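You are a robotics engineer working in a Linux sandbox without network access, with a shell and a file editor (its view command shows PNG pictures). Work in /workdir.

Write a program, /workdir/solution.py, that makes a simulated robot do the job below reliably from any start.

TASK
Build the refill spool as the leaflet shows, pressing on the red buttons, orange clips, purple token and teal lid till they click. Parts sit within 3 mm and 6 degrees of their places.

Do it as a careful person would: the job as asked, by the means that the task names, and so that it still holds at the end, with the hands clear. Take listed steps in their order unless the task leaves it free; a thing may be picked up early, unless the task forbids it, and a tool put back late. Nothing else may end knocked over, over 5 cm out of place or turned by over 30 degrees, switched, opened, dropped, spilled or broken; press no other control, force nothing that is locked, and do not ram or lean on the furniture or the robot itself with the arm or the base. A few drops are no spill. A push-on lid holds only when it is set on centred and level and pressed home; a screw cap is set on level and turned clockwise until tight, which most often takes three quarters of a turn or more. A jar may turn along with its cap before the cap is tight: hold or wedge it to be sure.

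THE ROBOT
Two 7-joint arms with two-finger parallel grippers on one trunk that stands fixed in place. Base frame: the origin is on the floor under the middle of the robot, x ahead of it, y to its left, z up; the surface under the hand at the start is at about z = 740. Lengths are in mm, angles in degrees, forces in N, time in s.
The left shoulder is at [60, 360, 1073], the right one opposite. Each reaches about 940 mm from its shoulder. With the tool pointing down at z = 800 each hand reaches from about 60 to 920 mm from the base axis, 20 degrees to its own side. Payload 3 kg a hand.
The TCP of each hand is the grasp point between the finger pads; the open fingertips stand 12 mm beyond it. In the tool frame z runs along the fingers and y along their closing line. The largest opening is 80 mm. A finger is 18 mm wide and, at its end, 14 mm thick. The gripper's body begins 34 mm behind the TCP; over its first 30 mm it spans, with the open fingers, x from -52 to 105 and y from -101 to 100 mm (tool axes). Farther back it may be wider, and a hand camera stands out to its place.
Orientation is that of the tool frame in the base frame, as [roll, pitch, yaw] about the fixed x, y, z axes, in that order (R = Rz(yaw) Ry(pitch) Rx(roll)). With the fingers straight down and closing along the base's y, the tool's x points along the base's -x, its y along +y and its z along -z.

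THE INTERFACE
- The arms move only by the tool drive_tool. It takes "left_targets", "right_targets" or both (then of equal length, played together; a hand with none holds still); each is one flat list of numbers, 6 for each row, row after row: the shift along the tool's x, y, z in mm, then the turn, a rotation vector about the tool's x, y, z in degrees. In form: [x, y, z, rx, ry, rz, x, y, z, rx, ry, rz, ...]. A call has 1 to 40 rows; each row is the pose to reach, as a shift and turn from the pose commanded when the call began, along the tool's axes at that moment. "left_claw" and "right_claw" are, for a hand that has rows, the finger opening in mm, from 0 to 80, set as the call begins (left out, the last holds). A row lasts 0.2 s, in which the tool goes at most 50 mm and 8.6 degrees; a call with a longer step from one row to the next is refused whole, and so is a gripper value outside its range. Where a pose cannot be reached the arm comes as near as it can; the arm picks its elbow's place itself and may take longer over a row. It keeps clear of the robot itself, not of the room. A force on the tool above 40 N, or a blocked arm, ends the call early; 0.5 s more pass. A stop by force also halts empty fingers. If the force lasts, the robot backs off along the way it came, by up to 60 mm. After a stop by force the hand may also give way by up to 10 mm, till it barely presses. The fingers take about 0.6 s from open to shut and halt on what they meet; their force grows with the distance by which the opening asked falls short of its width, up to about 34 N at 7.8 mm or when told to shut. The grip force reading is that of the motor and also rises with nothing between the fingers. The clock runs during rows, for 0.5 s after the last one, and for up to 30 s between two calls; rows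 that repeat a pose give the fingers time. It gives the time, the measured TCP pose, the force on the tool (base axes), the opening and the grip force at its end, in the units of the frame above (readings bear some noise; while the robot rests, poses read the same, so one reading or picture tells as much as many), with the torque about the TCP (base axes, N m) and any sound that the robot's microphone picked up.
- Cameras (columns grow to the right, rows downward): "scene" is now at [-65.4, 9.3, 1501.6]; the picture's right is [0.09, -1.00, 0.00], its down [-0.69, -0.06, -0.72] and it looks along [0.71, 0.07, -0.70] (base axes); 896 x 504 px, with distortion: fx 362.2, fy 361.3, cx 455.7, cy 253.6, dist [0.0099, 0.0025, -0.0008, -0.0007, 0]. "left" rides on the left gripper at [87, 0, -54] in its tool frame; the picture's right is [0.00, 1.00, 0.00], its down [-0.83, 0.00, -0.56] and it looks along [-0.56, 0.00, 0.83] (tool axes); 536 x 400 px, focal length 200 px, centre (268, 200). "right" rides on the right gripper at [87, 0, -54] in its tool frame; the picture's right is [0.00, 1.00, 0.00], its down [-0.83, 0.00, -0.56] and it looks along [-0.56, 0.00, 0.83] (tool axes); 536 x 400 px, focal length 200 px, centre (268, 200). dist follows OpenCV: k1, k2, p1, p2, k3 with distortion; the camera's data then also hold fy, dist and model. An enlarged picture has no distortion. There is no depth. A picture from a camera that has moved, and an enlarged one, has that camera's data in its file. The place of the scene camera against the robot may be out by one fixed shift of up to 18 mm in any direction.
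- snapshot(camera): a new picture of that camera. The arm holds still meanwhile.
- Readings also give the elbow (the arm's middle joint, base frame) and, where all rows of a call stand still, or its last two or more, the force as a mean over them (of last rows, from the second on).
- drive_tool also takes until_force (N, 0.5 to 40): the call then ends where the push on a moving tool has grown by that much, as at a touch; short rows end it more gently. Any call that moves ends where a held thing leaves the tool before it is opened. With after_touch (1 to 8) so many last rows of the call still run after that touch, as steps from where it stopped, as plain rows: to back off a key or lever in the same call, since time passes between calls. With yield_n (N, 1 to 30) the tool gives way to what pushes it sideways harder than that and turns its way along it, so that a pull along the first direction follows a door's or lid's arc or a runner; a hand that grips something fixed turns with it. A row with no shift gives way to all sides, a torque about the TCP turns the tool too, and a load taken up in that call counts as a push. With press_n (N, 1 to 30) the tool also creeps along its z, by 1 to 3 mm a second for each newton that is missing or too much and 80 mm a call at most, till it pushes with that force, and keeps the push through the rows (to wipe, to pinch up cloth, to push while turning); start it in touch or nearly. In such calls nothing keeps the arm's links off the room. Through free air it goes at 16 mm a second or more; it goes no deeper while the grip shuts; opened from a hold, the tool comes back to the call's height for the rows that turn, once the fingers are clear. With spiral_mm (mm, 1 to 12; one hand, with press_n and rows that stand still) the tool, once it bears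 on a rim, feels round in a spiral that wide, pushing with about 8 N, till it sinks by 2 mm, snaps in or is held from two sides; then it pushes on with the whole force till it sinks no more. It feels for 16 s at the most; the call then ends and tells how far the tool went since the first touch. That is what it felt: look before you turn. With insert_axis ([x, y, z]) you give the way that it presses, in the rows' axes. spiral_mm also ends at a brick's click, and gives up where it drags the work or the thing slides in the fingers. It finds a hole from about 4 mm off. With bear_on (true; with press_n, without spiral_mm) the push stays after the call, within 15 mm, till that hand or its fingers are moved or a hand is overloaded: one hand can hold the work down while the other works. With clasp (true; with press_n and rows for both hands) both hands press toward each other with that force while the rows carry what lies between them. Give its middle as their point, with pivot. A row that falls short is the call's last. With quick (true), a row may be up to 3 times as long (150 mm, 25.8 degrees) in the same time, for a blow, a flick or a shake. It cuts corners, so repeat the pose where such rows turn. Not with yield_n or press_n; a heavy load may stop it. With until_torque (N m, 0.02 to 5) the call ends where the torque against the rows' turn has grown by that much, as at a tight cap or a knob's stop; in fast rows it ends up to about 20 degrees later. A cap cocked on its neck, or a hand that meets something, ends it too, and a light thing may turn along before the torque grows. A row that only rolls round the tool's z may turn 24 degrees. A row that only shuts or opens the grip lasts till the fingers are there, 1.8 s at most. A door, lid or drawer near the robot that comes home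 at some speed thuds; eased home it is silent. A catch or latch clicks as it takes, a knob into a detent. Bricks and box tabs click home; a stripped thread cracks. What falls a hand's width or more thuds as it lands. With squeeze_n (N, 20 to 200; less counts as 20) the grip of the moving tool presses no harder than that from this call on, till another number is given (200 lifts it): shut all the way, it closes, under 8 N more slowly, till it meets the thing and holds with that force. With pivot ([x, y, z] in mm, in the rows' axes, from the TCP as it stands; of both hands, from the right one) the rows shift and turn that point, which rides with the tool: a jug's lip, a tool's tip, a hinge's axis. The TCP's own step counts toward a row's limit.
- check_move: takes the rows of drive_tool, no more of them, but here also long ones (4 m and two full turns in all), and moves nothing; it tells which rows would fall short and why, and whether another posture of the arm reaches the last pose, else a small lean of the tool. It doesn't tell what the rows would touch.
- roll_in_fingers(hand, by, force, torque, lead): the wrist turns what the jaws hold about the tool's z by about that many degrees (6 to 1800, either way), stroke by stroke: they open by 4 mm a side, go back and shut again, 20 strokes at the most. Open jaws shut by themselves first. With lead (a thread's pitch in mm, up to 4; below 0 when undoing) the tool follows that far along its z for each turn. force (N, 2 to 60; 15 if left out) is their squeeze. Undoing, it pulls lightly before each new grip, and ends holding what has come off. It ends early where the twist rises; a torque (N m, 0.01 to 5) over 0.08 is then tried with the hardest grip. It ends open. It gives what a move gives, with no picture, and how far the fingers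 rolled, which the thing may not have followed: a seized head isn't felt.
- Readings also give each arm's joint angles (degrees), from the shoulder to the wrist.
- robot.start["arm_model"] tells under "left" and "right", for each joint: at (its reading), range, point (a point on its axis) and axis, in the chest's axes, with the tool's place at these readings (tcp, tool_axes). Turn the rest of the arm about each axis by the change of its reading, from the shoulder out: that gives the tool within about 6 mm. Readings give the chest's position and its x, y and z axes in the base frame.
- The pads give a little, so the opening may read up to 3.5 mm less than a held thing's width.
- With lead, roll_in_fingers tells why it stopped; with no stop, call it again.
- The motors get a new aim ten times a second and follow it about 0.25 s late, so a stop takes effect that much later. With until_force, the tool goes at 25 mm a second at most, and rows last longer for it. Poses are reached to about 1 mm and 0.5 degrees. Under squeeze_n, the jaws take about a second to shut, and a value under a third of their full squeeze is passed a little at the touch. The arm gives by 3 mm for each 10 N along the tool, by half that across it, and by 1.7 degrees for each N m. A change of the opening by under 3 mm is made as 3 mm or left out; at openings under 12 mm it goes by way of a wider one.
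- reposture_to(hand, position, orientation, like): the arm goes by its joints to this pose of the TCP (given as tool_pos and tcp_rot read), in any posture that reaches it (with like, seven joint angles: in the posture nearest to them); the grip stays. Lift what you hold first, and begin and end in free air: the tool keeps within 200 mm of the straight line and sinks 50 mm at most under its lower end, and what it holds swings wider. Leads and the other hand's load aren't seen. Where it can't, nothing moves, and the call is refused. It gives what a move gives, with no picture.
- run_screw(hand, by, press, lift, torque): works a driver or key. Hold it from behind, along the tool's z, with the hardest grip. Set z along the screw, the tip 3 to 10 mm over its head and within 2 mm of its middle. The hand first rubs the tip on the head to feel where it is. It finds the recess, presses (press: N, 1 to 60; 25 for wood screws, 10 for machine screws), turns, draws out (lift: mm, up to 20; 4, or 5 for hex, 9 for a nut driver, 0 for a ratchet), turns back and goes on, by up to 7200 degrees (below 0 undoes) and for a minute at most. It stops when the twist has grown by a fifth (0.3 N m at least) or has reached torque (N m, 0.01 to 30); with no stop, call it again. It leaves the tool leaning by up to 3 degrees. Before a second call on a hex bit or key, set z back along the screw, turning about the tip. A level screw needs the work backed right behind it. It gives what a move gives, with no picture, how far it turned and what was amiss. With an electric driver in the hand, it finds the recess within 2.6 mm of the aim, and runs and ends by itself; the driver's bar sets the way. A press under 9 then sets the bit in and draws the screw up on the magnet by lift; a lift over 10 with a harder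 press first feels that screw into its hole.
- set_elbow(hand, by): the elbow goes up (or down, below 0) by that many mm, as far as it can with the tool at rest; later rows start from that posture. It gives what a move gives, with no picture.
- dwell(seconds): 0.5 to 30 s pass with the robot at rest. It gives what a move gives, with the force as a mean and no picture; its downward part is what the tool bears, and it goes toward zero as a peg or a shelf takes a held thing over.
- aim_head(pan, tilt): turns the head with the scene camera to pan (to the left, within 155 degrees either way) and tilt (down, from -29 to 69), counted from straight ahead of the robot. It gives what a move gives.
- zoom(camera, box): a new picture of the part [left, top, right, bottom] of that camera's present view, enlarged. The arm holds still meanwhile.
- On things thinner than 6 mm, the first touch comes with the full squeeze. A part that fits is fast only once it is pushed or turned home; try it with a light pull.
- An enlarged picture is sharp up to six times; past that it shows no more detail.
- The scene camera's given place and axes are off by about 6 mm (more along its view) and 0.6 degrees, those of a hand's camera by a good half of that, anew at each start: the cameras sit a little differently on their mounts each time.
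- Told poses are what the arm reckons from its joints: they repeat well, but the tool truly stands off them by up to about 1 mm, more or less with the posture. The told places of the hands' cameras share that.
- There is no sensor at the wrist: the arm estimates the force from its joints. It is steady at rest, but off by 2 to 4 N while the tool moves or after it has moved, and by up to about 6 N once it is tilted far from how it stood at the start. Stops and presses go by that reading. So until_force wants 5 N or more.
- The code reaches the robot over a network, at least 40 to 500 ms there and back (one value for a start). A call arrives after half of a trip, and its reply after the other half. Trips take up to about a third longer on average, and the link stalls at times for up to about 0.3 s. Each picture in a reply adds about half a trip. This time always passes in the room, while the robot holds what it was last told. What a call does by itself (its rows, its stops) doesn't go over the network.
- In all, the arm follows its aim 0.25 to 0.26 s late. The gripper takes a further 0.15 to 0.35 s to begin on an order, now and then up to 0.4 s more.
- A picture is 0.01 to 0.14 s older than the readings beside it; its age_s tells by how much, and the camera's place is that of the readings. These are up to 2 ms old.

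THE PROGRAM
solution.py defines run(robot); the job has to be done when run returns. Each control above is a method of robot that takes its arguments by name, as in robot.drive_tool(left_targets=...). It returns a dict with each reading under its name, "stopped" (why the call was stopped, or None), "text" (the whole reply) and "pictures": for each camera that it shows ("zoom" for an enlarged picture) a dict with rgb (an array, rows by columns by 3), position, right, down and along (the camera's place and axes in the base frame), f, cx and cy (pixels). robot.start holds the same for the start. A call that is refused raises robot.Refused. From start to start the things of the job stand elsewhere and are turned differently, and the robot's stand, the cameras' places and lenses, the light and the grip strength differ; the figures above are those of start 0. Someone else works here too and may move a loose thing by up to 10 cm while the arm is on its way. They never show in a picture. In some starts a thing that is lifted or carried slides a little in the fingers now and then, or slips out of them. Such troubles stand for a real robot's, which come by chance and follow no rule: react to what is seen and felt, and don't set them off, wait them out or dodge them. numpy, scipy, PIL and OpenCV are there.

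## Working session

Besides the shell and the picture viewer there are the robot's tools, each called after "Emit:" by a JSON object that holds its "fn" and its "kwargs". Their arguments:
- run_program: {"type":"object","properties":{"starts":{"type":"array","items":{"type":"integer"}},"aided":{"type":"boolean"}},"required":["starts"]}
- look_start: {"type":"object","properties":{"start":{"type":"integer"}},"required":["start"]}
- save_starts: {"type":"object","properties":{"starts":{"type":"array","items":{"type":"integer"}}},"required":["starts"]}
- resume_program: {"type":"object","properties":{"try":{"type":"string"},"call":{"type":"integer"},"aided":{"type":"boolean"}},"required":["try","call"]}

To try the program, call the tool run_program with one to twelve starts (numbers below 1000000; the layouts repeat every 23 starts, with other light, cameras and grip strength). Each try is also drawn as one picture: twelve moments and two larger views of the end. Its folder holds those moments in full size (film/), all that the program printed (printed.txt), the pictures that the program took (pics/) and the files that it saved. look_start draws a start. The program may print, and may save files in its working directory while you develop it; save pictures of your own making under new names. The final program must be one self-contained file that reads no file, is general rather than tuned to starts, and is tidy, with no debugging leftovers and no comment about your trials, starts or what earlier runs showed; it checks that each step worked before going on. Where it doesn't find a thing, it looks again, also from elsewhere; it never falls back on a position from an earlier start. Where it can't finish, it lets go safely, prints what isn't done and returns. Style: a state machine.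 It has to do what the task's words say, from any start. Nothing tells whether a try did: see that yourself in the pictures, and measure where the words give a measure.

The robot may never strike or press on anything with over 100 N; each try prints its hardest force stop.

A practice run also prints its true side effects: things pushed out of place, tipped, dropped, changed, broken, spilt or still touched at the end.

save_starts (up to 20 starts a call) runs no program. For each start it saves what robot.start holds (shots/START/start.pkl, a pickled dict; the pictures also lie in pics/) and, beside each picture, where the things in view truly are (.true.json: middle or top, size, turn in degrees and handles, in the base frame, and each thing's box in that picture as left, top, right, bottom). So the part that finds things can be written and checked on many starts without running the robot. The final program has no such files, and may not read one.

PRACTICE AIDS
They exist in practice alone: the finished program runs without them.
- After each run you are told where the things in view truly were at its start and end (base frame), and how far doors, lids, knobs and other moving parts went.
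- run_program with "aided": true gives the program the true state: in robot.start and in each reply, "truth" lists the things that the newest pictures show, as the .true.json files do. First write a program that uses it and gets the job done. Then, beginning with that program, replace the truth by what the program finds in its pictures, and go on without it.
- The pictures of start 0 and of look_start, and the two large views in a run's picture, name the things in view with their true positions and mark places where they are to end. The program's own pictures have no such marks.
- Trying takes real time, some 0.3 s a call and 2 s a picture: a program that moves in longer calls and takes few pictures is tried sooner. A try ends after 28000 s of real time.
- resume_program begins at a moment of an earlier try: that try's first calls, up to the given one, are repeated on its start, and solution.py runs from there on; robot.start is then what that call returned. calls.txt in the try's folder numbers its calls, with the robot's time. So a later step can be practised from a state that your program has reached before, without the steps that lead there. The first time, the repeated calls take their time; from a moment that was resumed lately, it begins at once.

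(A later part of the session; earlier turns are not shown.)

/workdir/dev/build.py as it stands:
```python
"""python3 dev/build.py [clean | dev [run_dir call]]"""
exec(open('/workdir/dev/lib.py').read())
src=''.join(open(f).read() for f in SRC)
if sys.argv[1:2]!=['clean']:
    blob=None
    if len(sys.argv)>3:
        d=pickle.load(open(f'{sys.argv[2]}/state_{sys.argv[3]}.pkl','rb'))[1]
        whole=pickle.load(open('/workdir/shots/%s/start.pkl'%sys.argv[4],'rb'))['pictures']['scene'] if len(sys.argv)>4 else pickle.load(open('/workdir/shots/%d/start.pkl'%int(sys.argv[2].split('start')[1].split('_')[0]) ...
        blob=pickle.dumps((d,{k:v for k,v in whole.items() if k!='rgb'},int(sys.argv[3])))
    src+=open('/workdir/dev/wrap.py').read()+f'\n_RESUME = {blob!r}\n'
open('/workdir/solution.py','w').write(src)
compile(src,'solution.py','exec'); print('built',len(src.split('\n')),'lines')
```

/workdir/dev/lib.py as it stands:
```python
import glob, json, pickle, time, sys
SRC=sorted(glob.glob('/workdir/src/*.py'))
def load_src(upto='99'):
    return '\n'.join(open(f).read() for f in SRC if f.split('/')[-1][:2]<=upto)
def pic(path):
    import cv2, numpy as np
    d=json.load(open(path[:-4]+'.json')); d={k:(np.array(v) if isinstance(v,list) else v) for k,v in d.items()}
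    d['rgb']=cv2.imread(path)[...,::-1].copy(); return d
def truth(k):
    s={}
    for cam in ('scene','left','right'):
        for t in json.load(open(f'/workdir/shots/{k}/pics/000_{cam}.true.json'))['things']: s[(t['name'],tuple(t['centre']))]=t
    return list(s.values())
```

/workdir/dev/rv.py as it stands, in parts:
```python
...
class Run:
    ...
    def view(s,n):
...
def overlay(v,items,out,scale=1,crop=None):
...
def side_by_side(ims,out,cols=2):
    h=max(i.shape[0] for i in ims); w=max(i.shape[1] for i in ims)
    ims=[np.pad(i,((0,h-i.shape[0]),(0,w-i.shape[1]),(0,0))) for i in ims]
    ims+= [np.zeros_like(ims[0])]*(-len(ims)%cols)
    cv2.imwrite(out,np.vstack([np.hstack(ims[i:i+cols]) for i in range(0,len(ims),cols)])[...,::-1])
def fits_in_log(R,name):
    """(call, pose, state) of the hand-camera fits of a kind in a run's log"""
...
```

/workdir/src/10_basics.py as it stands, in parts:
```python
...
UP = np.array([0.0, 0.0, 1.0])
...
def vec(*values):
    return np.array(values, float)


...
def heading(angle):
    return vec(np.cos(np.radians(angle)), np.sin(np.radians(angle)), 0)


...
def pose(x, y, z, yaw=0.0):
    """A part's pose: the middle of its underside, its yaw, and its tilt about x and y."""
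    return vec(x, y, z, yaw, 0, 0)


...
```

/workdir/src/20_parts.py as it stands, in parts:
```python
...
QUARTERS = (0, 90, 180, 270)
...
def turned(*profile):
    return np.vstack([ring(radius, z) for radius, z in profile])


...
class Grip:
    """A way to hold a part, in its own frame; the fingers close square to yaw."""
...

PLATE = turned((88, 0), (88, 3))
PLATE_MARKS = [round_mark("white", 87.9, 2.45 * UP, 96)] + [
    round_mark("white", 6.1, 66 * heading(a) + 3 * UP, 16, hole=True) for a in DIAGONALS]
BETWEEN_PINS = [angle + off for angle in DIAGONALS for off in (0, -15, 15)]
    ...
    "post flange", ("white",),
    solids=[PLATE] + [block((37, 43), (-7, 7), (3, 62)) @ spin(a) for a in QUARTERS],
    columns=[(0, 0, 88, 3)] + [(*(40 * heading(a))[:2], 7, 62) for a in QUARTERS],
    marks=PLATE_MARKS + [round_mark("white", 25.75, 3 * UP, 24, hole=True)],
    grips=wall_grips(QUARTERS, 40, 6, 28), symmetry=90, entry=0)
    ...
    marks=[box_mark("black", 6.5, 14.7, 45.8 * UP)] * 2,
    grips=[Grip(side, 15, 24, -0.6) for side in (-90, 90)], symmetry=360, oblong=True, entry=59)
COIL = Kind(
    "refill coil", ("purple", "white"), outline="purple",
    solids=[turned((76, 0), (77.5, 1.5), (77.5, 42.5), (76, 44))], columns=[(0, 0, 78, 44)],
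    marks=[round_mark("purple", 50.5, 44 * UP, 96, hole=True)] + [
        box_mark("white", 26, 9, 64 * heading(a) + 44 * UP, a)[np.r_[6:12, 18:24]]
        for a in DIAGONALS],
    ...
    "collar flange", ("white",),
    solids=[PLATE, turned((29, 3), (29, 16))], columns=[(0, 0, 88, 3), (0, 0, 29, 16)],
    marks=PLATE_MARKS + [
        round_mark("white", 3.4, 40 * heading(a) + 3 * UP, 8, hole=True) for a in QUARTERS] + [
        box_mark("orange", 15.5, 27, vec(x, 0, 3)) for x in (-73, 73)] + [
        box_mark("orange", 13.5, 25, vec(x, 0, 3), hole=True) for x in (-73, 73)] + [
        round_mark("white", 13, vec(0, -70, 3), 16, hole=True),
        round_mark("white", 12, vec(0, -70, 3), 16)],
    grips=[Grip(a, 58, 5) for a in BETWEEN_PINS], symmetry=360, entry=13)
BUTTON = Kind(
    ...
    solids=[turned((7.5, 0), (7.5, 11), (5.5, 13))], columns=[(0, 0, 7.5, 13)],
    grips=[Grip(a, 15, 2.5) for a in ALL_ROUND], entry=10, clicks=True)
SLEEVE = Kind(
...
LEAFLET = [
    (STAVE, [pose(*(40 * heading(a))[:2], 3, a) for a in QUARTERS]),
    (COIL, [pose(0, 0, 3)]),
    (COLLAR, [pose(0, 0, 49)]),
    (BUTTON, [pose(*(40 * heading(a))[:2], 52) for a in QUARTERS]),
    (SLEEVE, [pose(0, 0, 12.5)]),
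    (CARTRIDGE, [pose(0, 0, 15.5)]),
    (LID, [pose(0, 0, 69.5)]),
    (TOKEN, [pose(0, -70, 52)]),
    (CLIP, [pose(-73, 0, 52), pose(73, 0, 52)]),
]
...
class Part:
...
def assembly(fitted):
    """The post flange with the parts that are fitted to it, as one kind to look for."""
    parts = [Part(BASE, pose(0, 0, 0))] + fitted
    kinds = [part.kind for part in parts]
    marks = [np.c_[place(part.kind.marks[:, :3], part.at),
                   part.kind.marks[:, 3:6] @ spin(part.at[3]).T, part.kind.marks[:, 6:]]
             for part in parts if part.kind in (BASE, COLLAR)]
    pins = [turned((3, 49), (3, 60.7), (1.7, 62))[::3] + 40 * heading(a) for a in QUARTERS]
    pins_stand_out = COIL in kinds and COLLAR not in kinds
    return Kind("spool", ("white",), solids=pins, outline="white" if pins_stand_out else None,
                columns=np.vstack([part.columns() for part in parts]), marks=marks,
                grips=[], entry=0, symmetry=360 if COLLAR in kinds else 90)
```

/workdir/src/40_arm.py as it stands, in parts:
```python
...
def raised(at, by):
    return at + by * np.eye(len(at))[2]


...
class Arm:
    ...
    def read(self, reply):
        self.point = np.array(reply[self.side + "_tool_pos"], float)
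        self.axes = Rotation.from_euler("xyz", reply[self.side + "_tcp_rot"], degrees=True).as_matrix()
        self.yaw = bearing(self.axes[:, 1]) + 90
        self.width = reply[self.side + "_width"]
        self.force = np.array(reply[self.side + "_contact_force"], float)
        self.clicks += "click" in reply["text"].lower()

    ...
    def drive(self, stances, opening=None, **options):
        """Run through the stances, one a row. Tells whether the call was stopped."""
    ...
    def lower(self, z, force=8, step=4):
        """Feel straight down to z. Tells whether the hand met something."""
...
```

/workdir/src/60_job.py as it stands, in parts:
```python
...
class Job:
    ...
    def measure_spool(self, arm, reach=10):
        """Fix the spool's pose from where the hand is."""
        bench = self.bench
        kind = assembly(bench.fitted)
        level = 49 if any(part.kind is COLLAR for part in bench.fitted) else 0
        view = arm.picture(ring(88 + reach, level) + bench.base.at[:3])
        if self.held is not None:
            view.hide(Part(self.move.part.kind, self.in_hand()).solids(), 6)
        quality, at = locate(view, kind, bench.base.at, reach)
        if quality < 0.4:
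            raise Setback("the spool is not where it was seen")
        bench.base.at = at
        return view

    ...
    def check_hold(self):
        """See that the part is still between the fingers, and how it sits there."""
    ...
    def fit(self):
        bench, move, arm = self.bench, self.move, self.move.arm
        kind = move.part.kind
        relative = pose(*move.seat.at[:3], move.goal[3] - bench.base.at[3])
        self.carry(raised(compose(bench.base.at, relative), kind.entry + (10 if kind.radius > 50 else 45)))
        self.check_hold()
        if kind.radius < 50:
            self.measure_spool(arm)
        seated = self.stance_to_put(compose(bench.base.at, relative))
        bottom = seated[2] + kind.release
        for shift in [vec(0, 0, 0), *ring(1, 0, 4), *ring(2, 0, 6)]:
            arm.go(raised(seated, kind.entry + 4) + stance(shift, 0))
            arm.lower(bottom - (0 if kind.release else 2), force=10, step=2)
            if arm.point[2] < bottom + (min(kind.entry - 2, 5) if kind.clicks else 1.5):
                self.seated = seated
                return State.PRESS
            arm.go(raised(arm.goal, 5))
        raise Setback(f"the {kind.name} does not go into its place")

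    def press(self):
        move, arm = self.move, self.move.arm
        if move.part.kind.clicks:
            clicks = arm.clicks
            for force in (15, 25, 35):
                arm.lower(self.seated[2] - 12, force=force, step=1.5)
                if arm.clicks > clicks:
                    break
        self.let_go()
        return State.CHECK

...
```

```bash
cd /workdir && cat > dev/lg.sh <<'EOF'
#!/bin/bash
# usage: lg.sh run [from-regex [n]]
f=$(ls -d /workdir/runs/$1*)/log.txt
sed -e 's/; the commanded pose now lies on the row.s line, as far along as the tool got//' -e 's/stopped in row/stop/' -e "s/'until_force'/uf/" -e "s/'left_claw'/claw/" -e "s/'right_claw'/claw/" -e 's/  */ /g' -e 's/ el[0-9]* / /' $f | grep -v "zoom\|take_stock\|map_table\|stance_to_put" | awk -v r="${2:-.}" -v n="${3:-60}" '$0~r{p=1} p&&n-->0' | cut -c1-170
EOF
chmod +x dev/lg.sh; dev/lg.sh 009 . 100
```

```text
== survey #172 t0 
 #173 t288 l n23 [380.8 551. 999.9] yaw-179.9 F [-0.6 -0.9 -2.1] w 24.6 
 locate: spool q0.97 [711.09 59.32 739.7 -66.36] d [ 0.15 -0.13 0. 0.28] 
== plan #175 t288 
 plan: State.PICK refill coil [875.81 328.7 739.7 -2.1 ] left grip(120,-54,-31) lean 0 -> [710.94 59.45 742.7 23.36] seat=True cost 3.8 
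== pick #175 t288 refill coil
 #176 t292 l n14 [651.2 86.5 909.6] yaw155.0 F [ 0. -0.9 -1. ] w 24.6 
 locate: spool q0.99 [710.55 58.25 739.7 -66.68] d [-0.39 -1.2 0. -0.04] 
 #178 t295 l n8 {claw: 46.5} [820.3 299.8 927.8] yaw118.0 F [-2.2 -0.2 -0.4] w 46.7 
 locate: refill coil q0.80 [876.21 330.07 739.7 -2.3 ] d [ 0.4 1.37 0. -0.2 ] 
 #180 t297 l n4 [820.9 300.2 809.6] yaw117.4 F [-0.8 -1.2 0.4] w 46.7 
 #181 t299 l n9 {uf: 8} [820.9 301.3 777.8] yaw117.5 F [-0.4 -1. 0.1] w 46.7 
 #182 t301 l n1 {claw: 0.0} [820.5 301.1 777.5] yaw117.7 F [-1.3 -1.1 0.5] w 29.9 
 refine: refill coil q0.52 [876. 330.01 738.74 -1.58 0. 0. ] d [-0.25 -0.07 -0.96 0.72 0. 0. ] 
== fit #183 t301 refill coil
 #184 t302 l n5 [820.4 301. 854.6] yaw117.6 F [ 0.4 -1.3 -6.3] w 29.9 
 #185 t307 l n18 [672.9 7.7 854.2] yaw143.3 F [ 0.2 -0.4 -4.6] w 29.9 
 #186 t308 l n2 [673.2 7.9 836.8] yaw143.3 F [-0.5 -1.8 -5.8] w 29.9 
 refine: refill coil q0.51 [710.83 58.02 797.76 24.13 -0.18 0.26] d [ 0.05 0.01 -0.91 0.84 0. 0. ] 
 #188 t309 l n2 [672.8 7.6 830.9] yaw143.3 F [ 0.3 -0.8 -4.7] w 29.9 
 #189 t312 l n15 {uf: 10} [673.7 8. 802.4] yaw143.3 F [-0.5 -0.4 -4.9] w 29.9 
== press #189 t312 refill coil
 #190 t314 l n1 {claw: 40.5} [673.8 8. 802.7] yaw143.3 F [-0.3 -1.2 1.1] w 40.9 
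 #191 t315 l n3 [673.5 8.7 843.1] yaw143.3 F [-0.3 -1.3 -1.9] w 40.9 
== check #191 t315 refill coil
 #192 t316 l n2 [672.9 8.7 869.4] yaw143.3 F [-0.6 -1.9 -2.1] w 40.9 
 #193 t317 l n4 [657.4 96.9 909.6] yaw143.2 F [ 0.5 -2.6 -1.4] w 40.9 
 locate: spool q0.68 [710.48 58.99 739.7 -66.59] d [-0.07 0.74 0. 0.09] 
== survey #194 t317 refill coil
 #195 t320 l n13 [378.8 549.1 999.9] yaw-179.9 F [-0.5 -1.2 -0.9] w 40.9 
 locate: spool q0.81 [710.92 59.35 739.7 -66.41] d [0.45 0.36 0. 0.18] 
== plan #197 t320 refill coil
 plan: State.PICK collar flange [ 767.8 -143.29 739.7 280.65] right grip(315,0,0) lean 0 -> [710.48 58.99 788.7 -66.59] seat=True cost 3.0 
== pick #197 t320 collar flange
 #198 t326 r n16 [652.2 24.3 911. ] yaw-147.1 F [ 0.2 -0.4 -0.4] w 25.2 
 locate: spool q0.68 [709.96 59.02 739.7 -66.36] d [-0.51 0.03 0. 0.22] 
 #200 t328 r n6 {claw: 74.0} [ 768. -141.8 906.8] yaw-123.9 F [-1.4 0.5 -1. ] w 73.7 
 locate: collar flange q0.85 [ 768.09 -143.64 739.7 280.7 ] d [ 0.29 -0.35 0. 0.04] 
 #202 t330 r n4 [ 768.6 -142.1 782.6] yaw-124.1 F [ 0.1 0.5 -0.9] w 73.7 
 #203 t332 r n7 {uf: 8} [ 767.8 -143.1 756.3] yaw-124.1 F [ 0.3 0.7 -0.3] w 73.7 
 #204 t334 r n1 {claw: 0.0} [ 767.7 -143.3 756.5] yaw-124.1 F [-0.3 0.5 -0.1] w 57.1 
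 refine: collar flange q0.72 [ 767.59 -143.19 739.63 -79.38 -0. -0. ] d [-0.1 0.18 -0.07 -0.07 0. 0. ] 
== fit #205 t334 collar flange
 #206 t335 r n4 [ 768. -142.9 834. ] yaw-124.1 F [-0.5 0.4 -1.6] w 57.1 
 #207 t338 r n9 [709.8 59.9 833.7] yaw-111.1 F [-1.3 -0.5 -2.7] w 57.1 
 #208 t338 r n2 [709.5 59. 828.6] yaw-111.1 F [-1.3 -0.8 -1.4] w 57.1 
 refine: collar flange q0.70 [709.44 59.15 811.8 -66.39 0.2 0.24] d [ 0.01 0.16 0. -0.08 0. 0. ] 
 #210 t340 r n2 [709.5 58.7 822.3] yaw-111.1 F [-1.6 0. -0.7] w 57.1 
 #211 t342 r n10 {uf: 10} [710.5 59.1 806.5] yaw-111.1 F [-1.8 0.1 5.2] w 57.1 
== press #211 t342 collar flange
 #212 t344 r n1 {claw: 68.0} [710.6 59.2 806.5] yaw-111.1 F [-1.2 1. 1. ] w 68.1 
 #213 t345 r n3 [709.7 59.1 843.4] yaw-111.1 F [0.5 0.8 0.4] w 68.1 
== check #213 t345 collar flange
 #214 t346 r n2 [709.7 58.7 869.5] yaw-111.1 F [ 0. 1.1 -1.1] w 68.1 
 #215 t347 r n3 [685.8 -0.8 910.3] yaw-111.1 F [-1.2 0.3 -2.8] w 68.1 
 locate: spool q0.57 [710.89 60.17 739.7 -66.34] d [0.93 1.15 0. 0.03] 
== survey #216 t347 collar flange
 #217 t351 r n16 [ 379.9 -550.6 1000.8] yaw-179.9 F [-1.2 1. 0.4] w 68.1 
 locate: spool q0.64 [712.77 59.49 739.7 -66.41] d [ 1.88 -0.68 0. -0.07] 
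== plan #219 t351 collar flange
 plan: State.PICK lock button [620.91 -55.03 739.7 0. ] left grip(90,0,0) lean 0 -> [694.84 96.81 791.7 23.66] seat=True cost 3.6 (1.3s)
== pick #219 t351 lock button
 #220 t358 l n16 {claw: 31.0} [622.1 -53.8 869.7] yaw90.1 F [-1. -0.6 -1.3] w 31.0 
 #221 t359 l n2 [621.1 -55.1 829.8] yaw90.1 F [-0.1 -1. -1.2] w 31.0 
 locate: lock button q1.00 [621.34 -55.17 739.7 0. ] d [ 0.43 -0.14 0. 0. ] 
 #223 t360 l n3 [621.7 -54.9 780.2] yaw90.1 F [ 0.5 -0.3 -0.6] w 31.0 
 #224 t362 l n7 {uf: 8} [621.8 -55. 753.8] yaw90.1 F [ 0.5 -0.5 -0.2] w 31.0 
 #225 t364 l n1 {claw: 0.0} [621.8 -55.8 753.8] yaw90.1 F [ 0.8 -1.1 -0.2] w 14.2 
 refine: lock button q0.74 [622.61 -55.85 739.49 -0. 0. 0. ] d [ 0.76 -0.68 -0.21 0. 0. 0. ] 
== fit #226 t364 lock button
 #227 t366 l n5 [621.2 -55.8 861.4] yaw90.1 F [ 0.5 -1.6 -2.3] w 14.2 
 #228 t368 l n7 [695.2 95.8 860.4] yaw113.4 F [ 0.5 -1.4 -1.4] w 14.2 
 refine: lock button q0.43 [695.68 96.14 846.19 23.3 -0.3 0.2 ] d [ 0.73 -0.18 -0.11 0. 0. 0. ] 
 locate: spool q0.45 [711.68 58.2 739.7 -66.39] d [ 0.79 -1.97 0. -0.06] 
 #231 t369 l n2 [695.4 94. 820.2] yaw113.9 F [-0.2 -0.9 -1.6] w 14.2 
 #232 t371 l n9 {uf: 10} [696.9 94.1 815.5] yaw113.9 F [-0.6 0. -0.5] w 14.2 stop 7 (left hand): FORCE
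 #233 t372 l n6 {uf: 10} [697.1 93.8 815.4] yaw113.9 F [ 0.2 -0.6 -1.1] w 13.9 stop 4 (left hand): FORCE
 #234 t373 l n2 [696.3 94.4 820.3] yaw113.9 F [ 0. -1. -1.] w 13.9 
 #235 t374 l n2 [697.3 94.5 819.4] yaw113.9 F [-1.6 -1.5 -0.1] w 13.9 
 #236 t376 l n8 {uf: 10} [697.8 94.1 815.5] yaw113.9 F [ 0. -1.1 0.4] w 13.9 stop 6 (left hand): FORCE
 #237 t378 l n6 {uf: 10} [697.8 93.9 815.5] yaw113.9 F [ 0.2 -0.9 0.2] w 14.2 stop 4 (left hand): FORCE
 #238 t379 l n2 [696.3 93.8 820.3] yaw113.9 F [ 1.1 -1. -1.4] w 13.9 
 #239 t380 l n2 [696.3 94.8 820. ] yaw113.9 F [ 0.4 -1.5 -0.5] w 13.9 
 #240 t382 l n9 {uf: 10} [695.8 95.7 815. ] yaw113.9 F [-0.6 -0.5 -0.2] w 13.9 stop 7 (left hand): FORCE
 #241 t383 l n6 {uf: 10} [695.8 95.7 814.9] yaw113.9 F [-0.5 -0.9 -0.8] w 13.9 stop 4 (left hand): FORCE
 #242 t384 l n2 [696.2 95.8 819.7] yaw113.9 F [-0.5 -0.6 -1.2] w 13.9 
 #243 t385 l n2 [695.2 94.4 819.6] yaw113.9 F [ 0.3 -0.6 -0.1] w 13.9 
 #244 t387 l n8 {uf: 10} [694.6 94. 814.7] yaw113.6 F [-0.2 -0.6 -1.3] w 14.2 stop 7 (left hand): FORCE
 #245 t388 l n6 {uf: 10} [694.7 94. 814.4] yaw113.6 F [-0.4 -1.1 -1. ] w 14.2 stop 4 (left hand): FORCE
 #246 t389 l n2 [694.9 94.4 818.7] yaw113.6 F [-0.4 -0.8 -1.9] w 14.2 
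 #247 t390 l n2 [696. 93.2 819.8] yaw113.6 F [-1. -0.9 -1.6] w 14.2 
 #248 t392 l n9 {uf: 10} [696. 93.3 815. ] yaw113.6 F [ 0.3 -1.4 0. ] w 14.2 stop 7 (left hand): FORCE
 #249 t393 l n6 {uf: 10} [696. 93.3 815. ] yaw113.6 F [ 0.6 -0.8 0. ] w 14.2 stop 4 (left hand): FORCE
 #250 t394 l n2 [696.1 93.3 820. ] yaw113.6 F [ 0.3 -0.5 -2. ] w 14.2 
 #251 t395 l n2 [698.1 94.5 820. ] yaw113.6 F [-0.7 -1. -2.2] w 14.2 
 #252 t397 l n9 {uf: 10} [697.9 94.4 815.1] yaw113.6 F [ 0.6 -0.3 0.2] w 14.2 stop 7 (left hand): FORCE
 #253 t399 l n6 {uf: 10} [697.9 94.3 815.1] yaw113.6 F [ 1.2 -0.5 -0.1] w 14.2 stop 4 (left hand): FORCE
 #254 t400 l n2 [697.9 94.3 820.1] yaw113.6 F [ 1.1 -1. -1.2] w 14.2 
 #255 t401 l n2 [697.2 95.7 819.6] yaw113.6 F [ 1.3 -1. -1.1] w 14.2 
 #256 t402 l n8 {uf: 10} [696.9 95.8 815.3] yaw113.6 F [ 1. 0. -0.7] w 14.2 stop 6 (left hand): FORCE
```

View /workdir/runs/009_start0/film.png

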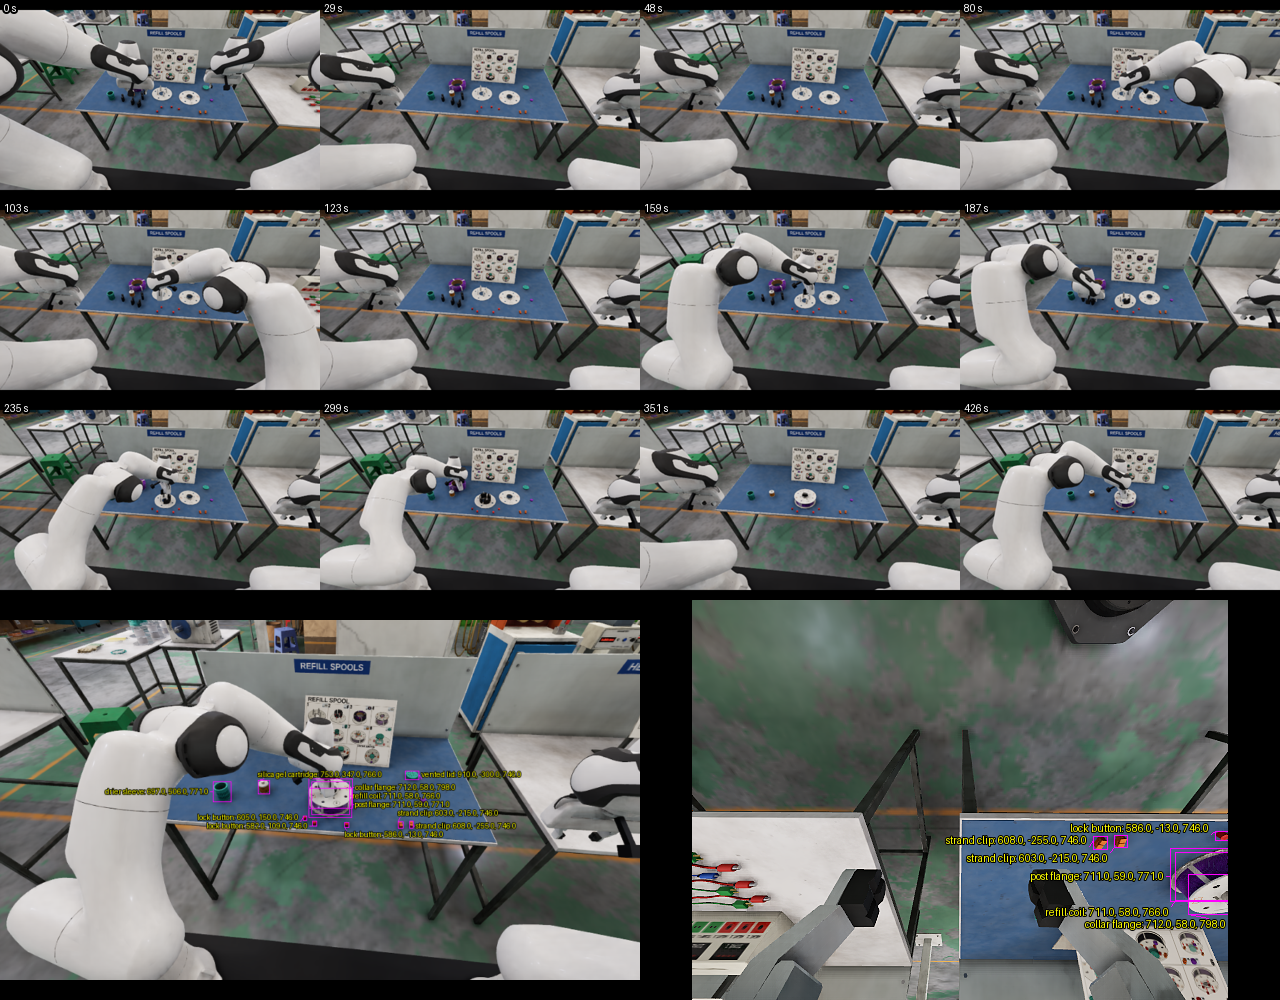

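```bash
cd /workdir && cat > /tmp/a.py <<'EOF'
exec(open('/workdir/dev/rv.py').read())
R=Run('009'); ims=[]
fitted=[Part(k,s) for k,ss in LEAFLET for s in ss]
for n,a,d,s in fits_in_log(R,'spool')[1:]:
    print(n,a,s); k=assembly(fitted[:5] if n<210 else fitted[:6]); ims.append(overlay(R.view(n),[(k,a)],None))
for n,a,d,s in fits_in_log(R,'refill')[1:3]:
    ims.append(overlay(R.view(n),[(COIL,a)],None))
side_by_side(ims[:6],'pics/a.png',3)
EOF
python3 /tmp/a.py
```

```text
194 [710.48  58.99 739.7  -66.59   0.     0.  ] check
199 [709.96  59.02 739.7  -66.36   0.     0.  ] pick
216 [710.89  60.17 739.7  -66.34   0.     0.  ] check
230 [711.68  58.2  739.7  -66.39   0.     0.  ] fit
```

View /workdir/pics/a.png

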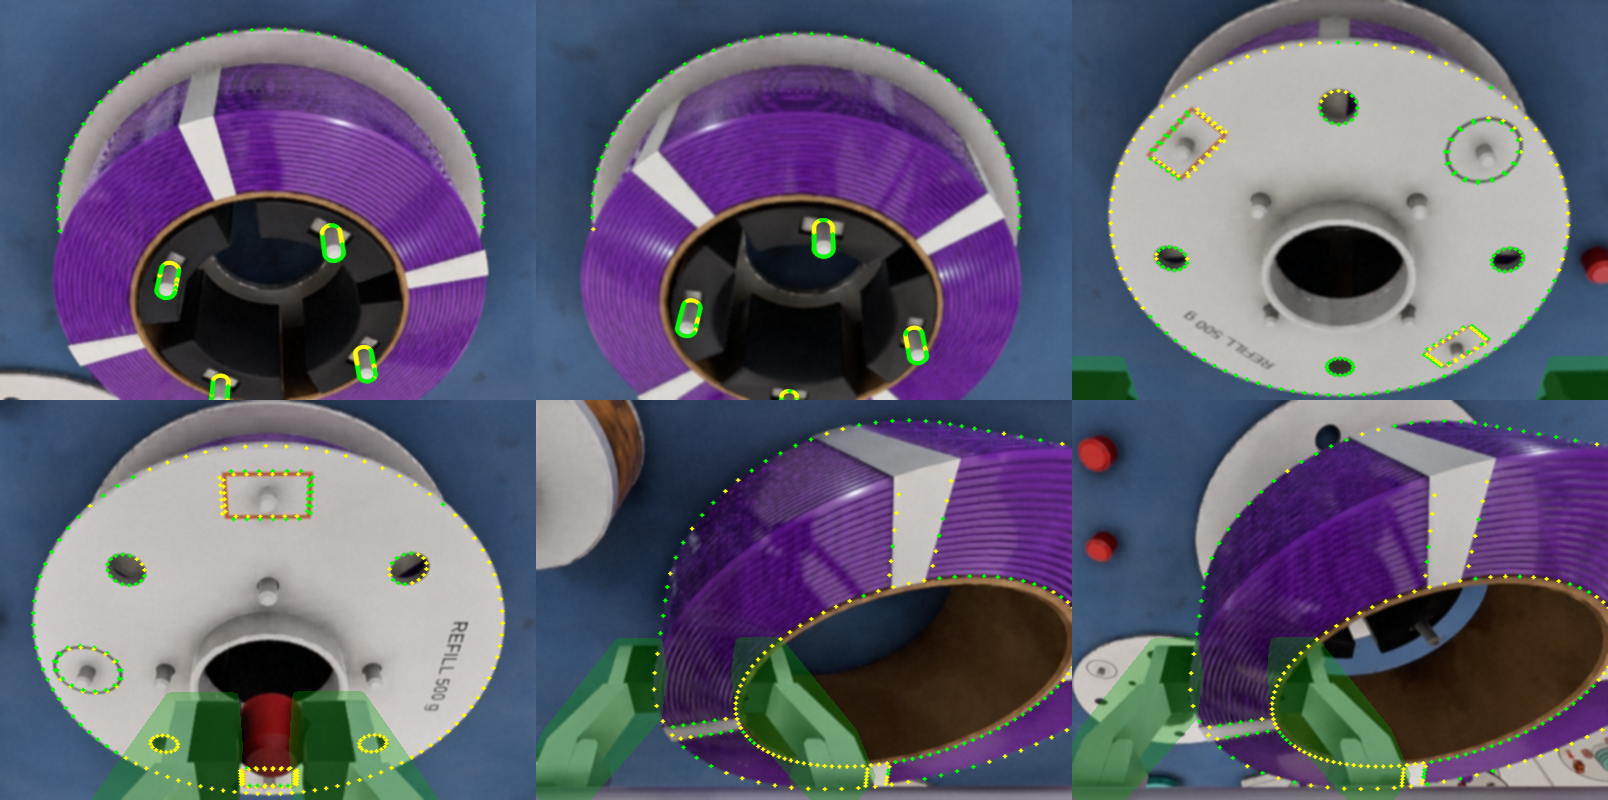

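```bash
cd /workdir && dev/lg.sh 009 "#256" 40 | grep uf | cut -c1-90; python3 - <<'EOF'
exec(open('/workdir/dev/lib.py').read())
for t in truth(0): print({k:v for k,v in t.items() if k not in('box',)}) if t['name'] not in globals().setdefault('S',set()) and not S.add(t['name']) else 0
EOF
ls pics | head -80
```

```text
 #256 t402 l n8 {uf: 10} [696.9 95.8 815.3] yaw113.6 F [ 1. 0. -0.7] w 14.2 stop 6 (left h
 #257 t404 l n6 {uf: 10} [696.8 95.8 815.2] yaw113.6 F [ 0.6 -0.2 -0.3] w 14.2 stop 4 (lef
 #260 t408 l n8 {uf: 10} [694.6 95.5 812.9] yaw113.6 F [ 0.4 -0.8 -0.8] w 14.2 stop 7 (lef
 #261 t409 l n5 {uf: 10} [694.6 95.4 813. ] yaw113.6 F [-0.4 -0.9 -0.5] w 14.2 stop 4 (lef
 #264 t413 l n8 {uf: 10} [694.6 94.8 813.3] yaw113.6 F [ 0.4 -0.8 0.5] w 14.2 stop 7 (left
 #265 t414 l n5 {uf: 10} [694.6 94.9 813.2] yaw113.6 F [ 0.1 -0.7 0.6] w 14.2 stop 4 (left
 #268 t418 l n9 {uf: 10} [695. 92.3 814.6] yaw113.6 F [-0.1 -0.3 0.7] w 14.2 stop 7 (left 
 #269 t420 l n6 {uf: 10} [695. 92.3 814.6] yaw113.6 F [ 0.3 -0.9 1. ] w 14.2 stop 4 (left 
 #272 t423 l n8 {uf: 10} [697.3 92.1 818.3] yaw113.6 F [ 0.5 -0.1 -0.3] w 14.2 stop 5 (lef
 #273 t425 l n8 {uf: 10} [697. 92.2 817.8] yaw113.5 F [-0.6 -0.9 -1.2] w 14.2 stop 4 (left
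{'name': 'post flange', 'centre': [796.0, 93.0, 771.0], 'size': [176.0, 176.0, 62.0], 'yaw': -66.0, 'tilt': 0, 'foot_top_z': [740.0, 802.0]}
{'name': 'hub stave', 'centre': [725.0, 250.0, 763.0], 'size': [21.0, 56.0, 46.0], 'yaw': -71.0, 'tilt': 0, 'foot_top_z': [740.0, 786.0]}
{'name': 'refill coil', 'centre': [877.0, 329.0, 762.0], 'size': [156.0, 156.0, 44.0], 'yaw': -92.0, 'tilt': 0, 'foot_top_z': [740.0, 784.0]}
{'name': 'collar flange', 'centre': [768.0, -144.0, 748.0], 'size': [176.0, 176.0, 16.0], 'yaw': -79.0, 'tilt': 0, 'foot_top_z': [740.0, 756.0]}
{'name': 'drier sleeve', 'centre': [697.0, 506.0, 771.0], 'size': [56.0, 56.0, 62.0], 'yaw': -104.0, 'tilt': 0, 'foot_top_z': [740.0, 802.0]}
{'name': 'silica gel cartridge', 'centre': [753.0, 347.0, 766.0], 'size': [43.0, 43.0, 53.0], 'yaw': -80.0, 'tilt': 0, 'foot_top_z': [740.0, 793.0]}
{'name': 'lock button', 'centre': [629.0, 82.0, 746.0], 'size': [15.0, 15.0, 13.0], 'yaw': -85.0, 'tilt': 0, 'foot_top_z': [740.0, 753.0]}
{'name': 'vented lid', 'centre': [910.0, -300.0, 746.0], 'size': [56.0, 56.0, 13.0], 'yaw': -74.0, 'tilt': 0, 'foot_top_z': [740.0, 753.0]}
{'name': 'strand clip', 'centre': [603.0, -215.0, 746.0], 'size': [12.0, 24.0, 13.0], 'yaw': -81.0, 'tilt': 0, 'foot_top_z': [740.0, 753.0]}
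a.png
m1.png
m2.png
m3.png
m_starts.png
o1.png
o2.png
s0.png
s1.png
s10.png
s11.png
s2.png
s3.png
s4.png
s5.png
s6.png
s7.png
s8.png
s9.png
```

```bash
cd /workdir && python3 - <<'EOF'
p='src/20_parts.py'; s=open(p).read()
for a,b in [("turned((88, 0), (88, 3))","turned((88, 0), (88, 4))"),("2.45 * UP","3.45 * UP"),("66 * heading(a) + 3 * UP","66 * heading(a) + 4 * UP"),
 ("(-7, 7), (3, 62))","(-7, 7), (4, 62))"),("(0, 0, 88, 3)","(0, 0, 88, 4)"),("25.75, 3 * UP","25.75, 4 * UP"),("turned((29, 3), (29, 16))","turned((29, 4), (29, 16))"),
 ("40 * heading(a) + 3 * UP, 8","40 * heading(a) + 4 * UP, 8"),("vec(x, 0, 3)","vec(x, 0, 4)"),("vec(0, -70, 3)","vec(0, -70, 4)"),
 ("[Grip(a, 58, 5)","[Grip(a, 58, 6)"),("symmetry=360, entry=13","symmetry=360, entry=12"),("oblong=True, entry=59","oblong=True, entry=58"),
 ("[:2], 3, a) for a in QUARTERS]),","[:2], 4, a) for a in QUARTERS]),"),("(COIL, [pose(0, 0, 3)])","(COIL, [pose(0, 0, 4)])"),("pose(0, 0, 49)","pose(0, 0, 50)"),
 ("[:2], 52) for","[:2], 54) for"),("pose(0, 0, 12.5)","pose(0, 0, 13)"),("pose(0, 0, 15.5)","pose(0, 0, 16)"),("pose(0, 0, 69.5)","pose(0, 0, 70)"),
 ("pose(0, -70, 52)","pose(0, -70, 54)"),("pose(-73, 0, 52), pose(73, 0, 52)","pose(-73, 0, 54), pose(73, 0, 54)"),("(3, 49), (3, 60.7)","(3, 50), (3, 60.7)"),
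 ("entry=10, clicks=True","entry=8, clicks=True")]:
    assert a in s,a; s=s.replace(a,b)
open(p,'w').write(s)
p='src/60_job.py'; s=open(p).read()
s=s.replace("level = 49 if","level = 50 if")
s=s.replace("if arm.point[2] < bottom + (min(kind.entry - 2, 5) if kind.clicks else 1.5):","if kind.clicks or arm.point[2] < bottom + 1.5:")
s=s.replace("""                arm.lower(self.seated[2] - 12, force=force, step=1.5)
                if arm.clicks > clicks:
                    break
""","""                arm.drive([raised(arm.goal, -k) for k in np.arange(1, 21)], until_force=force)
                if arm.clicks > clicks:
                    break
            self.check_hold()
""")
open(p,'w').write(s)
EOF
python3 dev/build.py dev
```

```text
built 1359 lines
```

Emit:
{"fn": "run_program", "kwargs": {"starts": [0]}}

```text
start 0: the program ran to its end; ended at 627 s after 378 calls; force stops 0; side effects: spool basket is still touched; picture: runs/010_start0/film.png
truly, at the start (base frame, mm): post flange middle [796.0, 93.0, 771.0], turned -66.0 degrees; hub stave middle [725.0, 250.0, 763.0], turned -71.0 degrees; hub stave middle [658.0, 315.0, 763.0], turned -89.0 degrees; hub stave middle [637.0, 256.0, 763.0], turned -97.0 degrees; hub stave middle [689.0, 406.0, 763.0], turned -74.0 degrees; refill coil middle [877.0, 329.0, 762.0], turned -92.0 degrees; collar flange middle [768.0, -144.0, 748.0], turned -79.0 degrees; drier sleeve middle [697.0, 506.0, 771.0], turned -104.0 degrees; silica gel cartridge middle [753.0, 347.0, 766.0], turned -80.0 degrees; lock button middle [629.0, 82.0, 746.0], turned -85.0 degrees; lock button middle [582.0, 109.0, 746.0], turned -96.0 degrees; lock button middle [621.0, -56.0, 746.0], turned -130.0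 degrees; lock button middle [639.0, 2.0, 746.0], turned -60.0 degrees; vented lid middle [910.0, -300.0, 746.0], turned -74.0 degrees; strand clip middle [603.0, -215.0, 746.0], turned -81.0 degrees; strand clip middle [608.0, -255.0, 746.0], turned -99.0 degrees
truly, at the end (base frame, mm): post flange middle [725.0, 46.0, 771.0], turned -65.0 degrees; hub stave middle [759.0, 61.0, 767.0], turned 25.0 degrees; hub stave middle [741.0, 12.0, 767.0], turned -65.0 degrees; hub stave middle [692.0, 30.0, 767.0], turned -155.0 degrees; hub stave middle [710.0, 80.0, 767.0], turned 114.0 degrees; refill coil middle [725.0, 46.0, 766.0], turned -64.0 degrees; collar flange middle [725.0, 45.0, 798.0], turned -65.0 degrees; drier sleeve middle [726.0, 44.0, 839.0], turned -109.0 degrees; silica gel cartridge middle [753.0, 347.0, 766.0], turned -80.0 degrees; lock button middle [762.0, 63.0, 801.0], turned -31.0 degrees; lock button middle [709.0, 82.0, 801.0], turned -116.0 degrees; lock button middle [689.0, 29.0, 801.0], turned -149.0 degrees; lock button middle [744.0, 6.0, 804.0], turned 30.0 degrees; vented lid middle [910.0, -300.0, 746.0], turned -74.0 degrees; strand clip middle [603.0, -215.0, 746.0], turned -81.0 degrees; strand clip middle [608.0, -255.0, 746.0], turned -99.0 degrees
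Setback: the drier sleeve does not go into its place
Not done: drier sleeve, silica gel cartridge, vented lid, purple token, strand clip, strand clip
```

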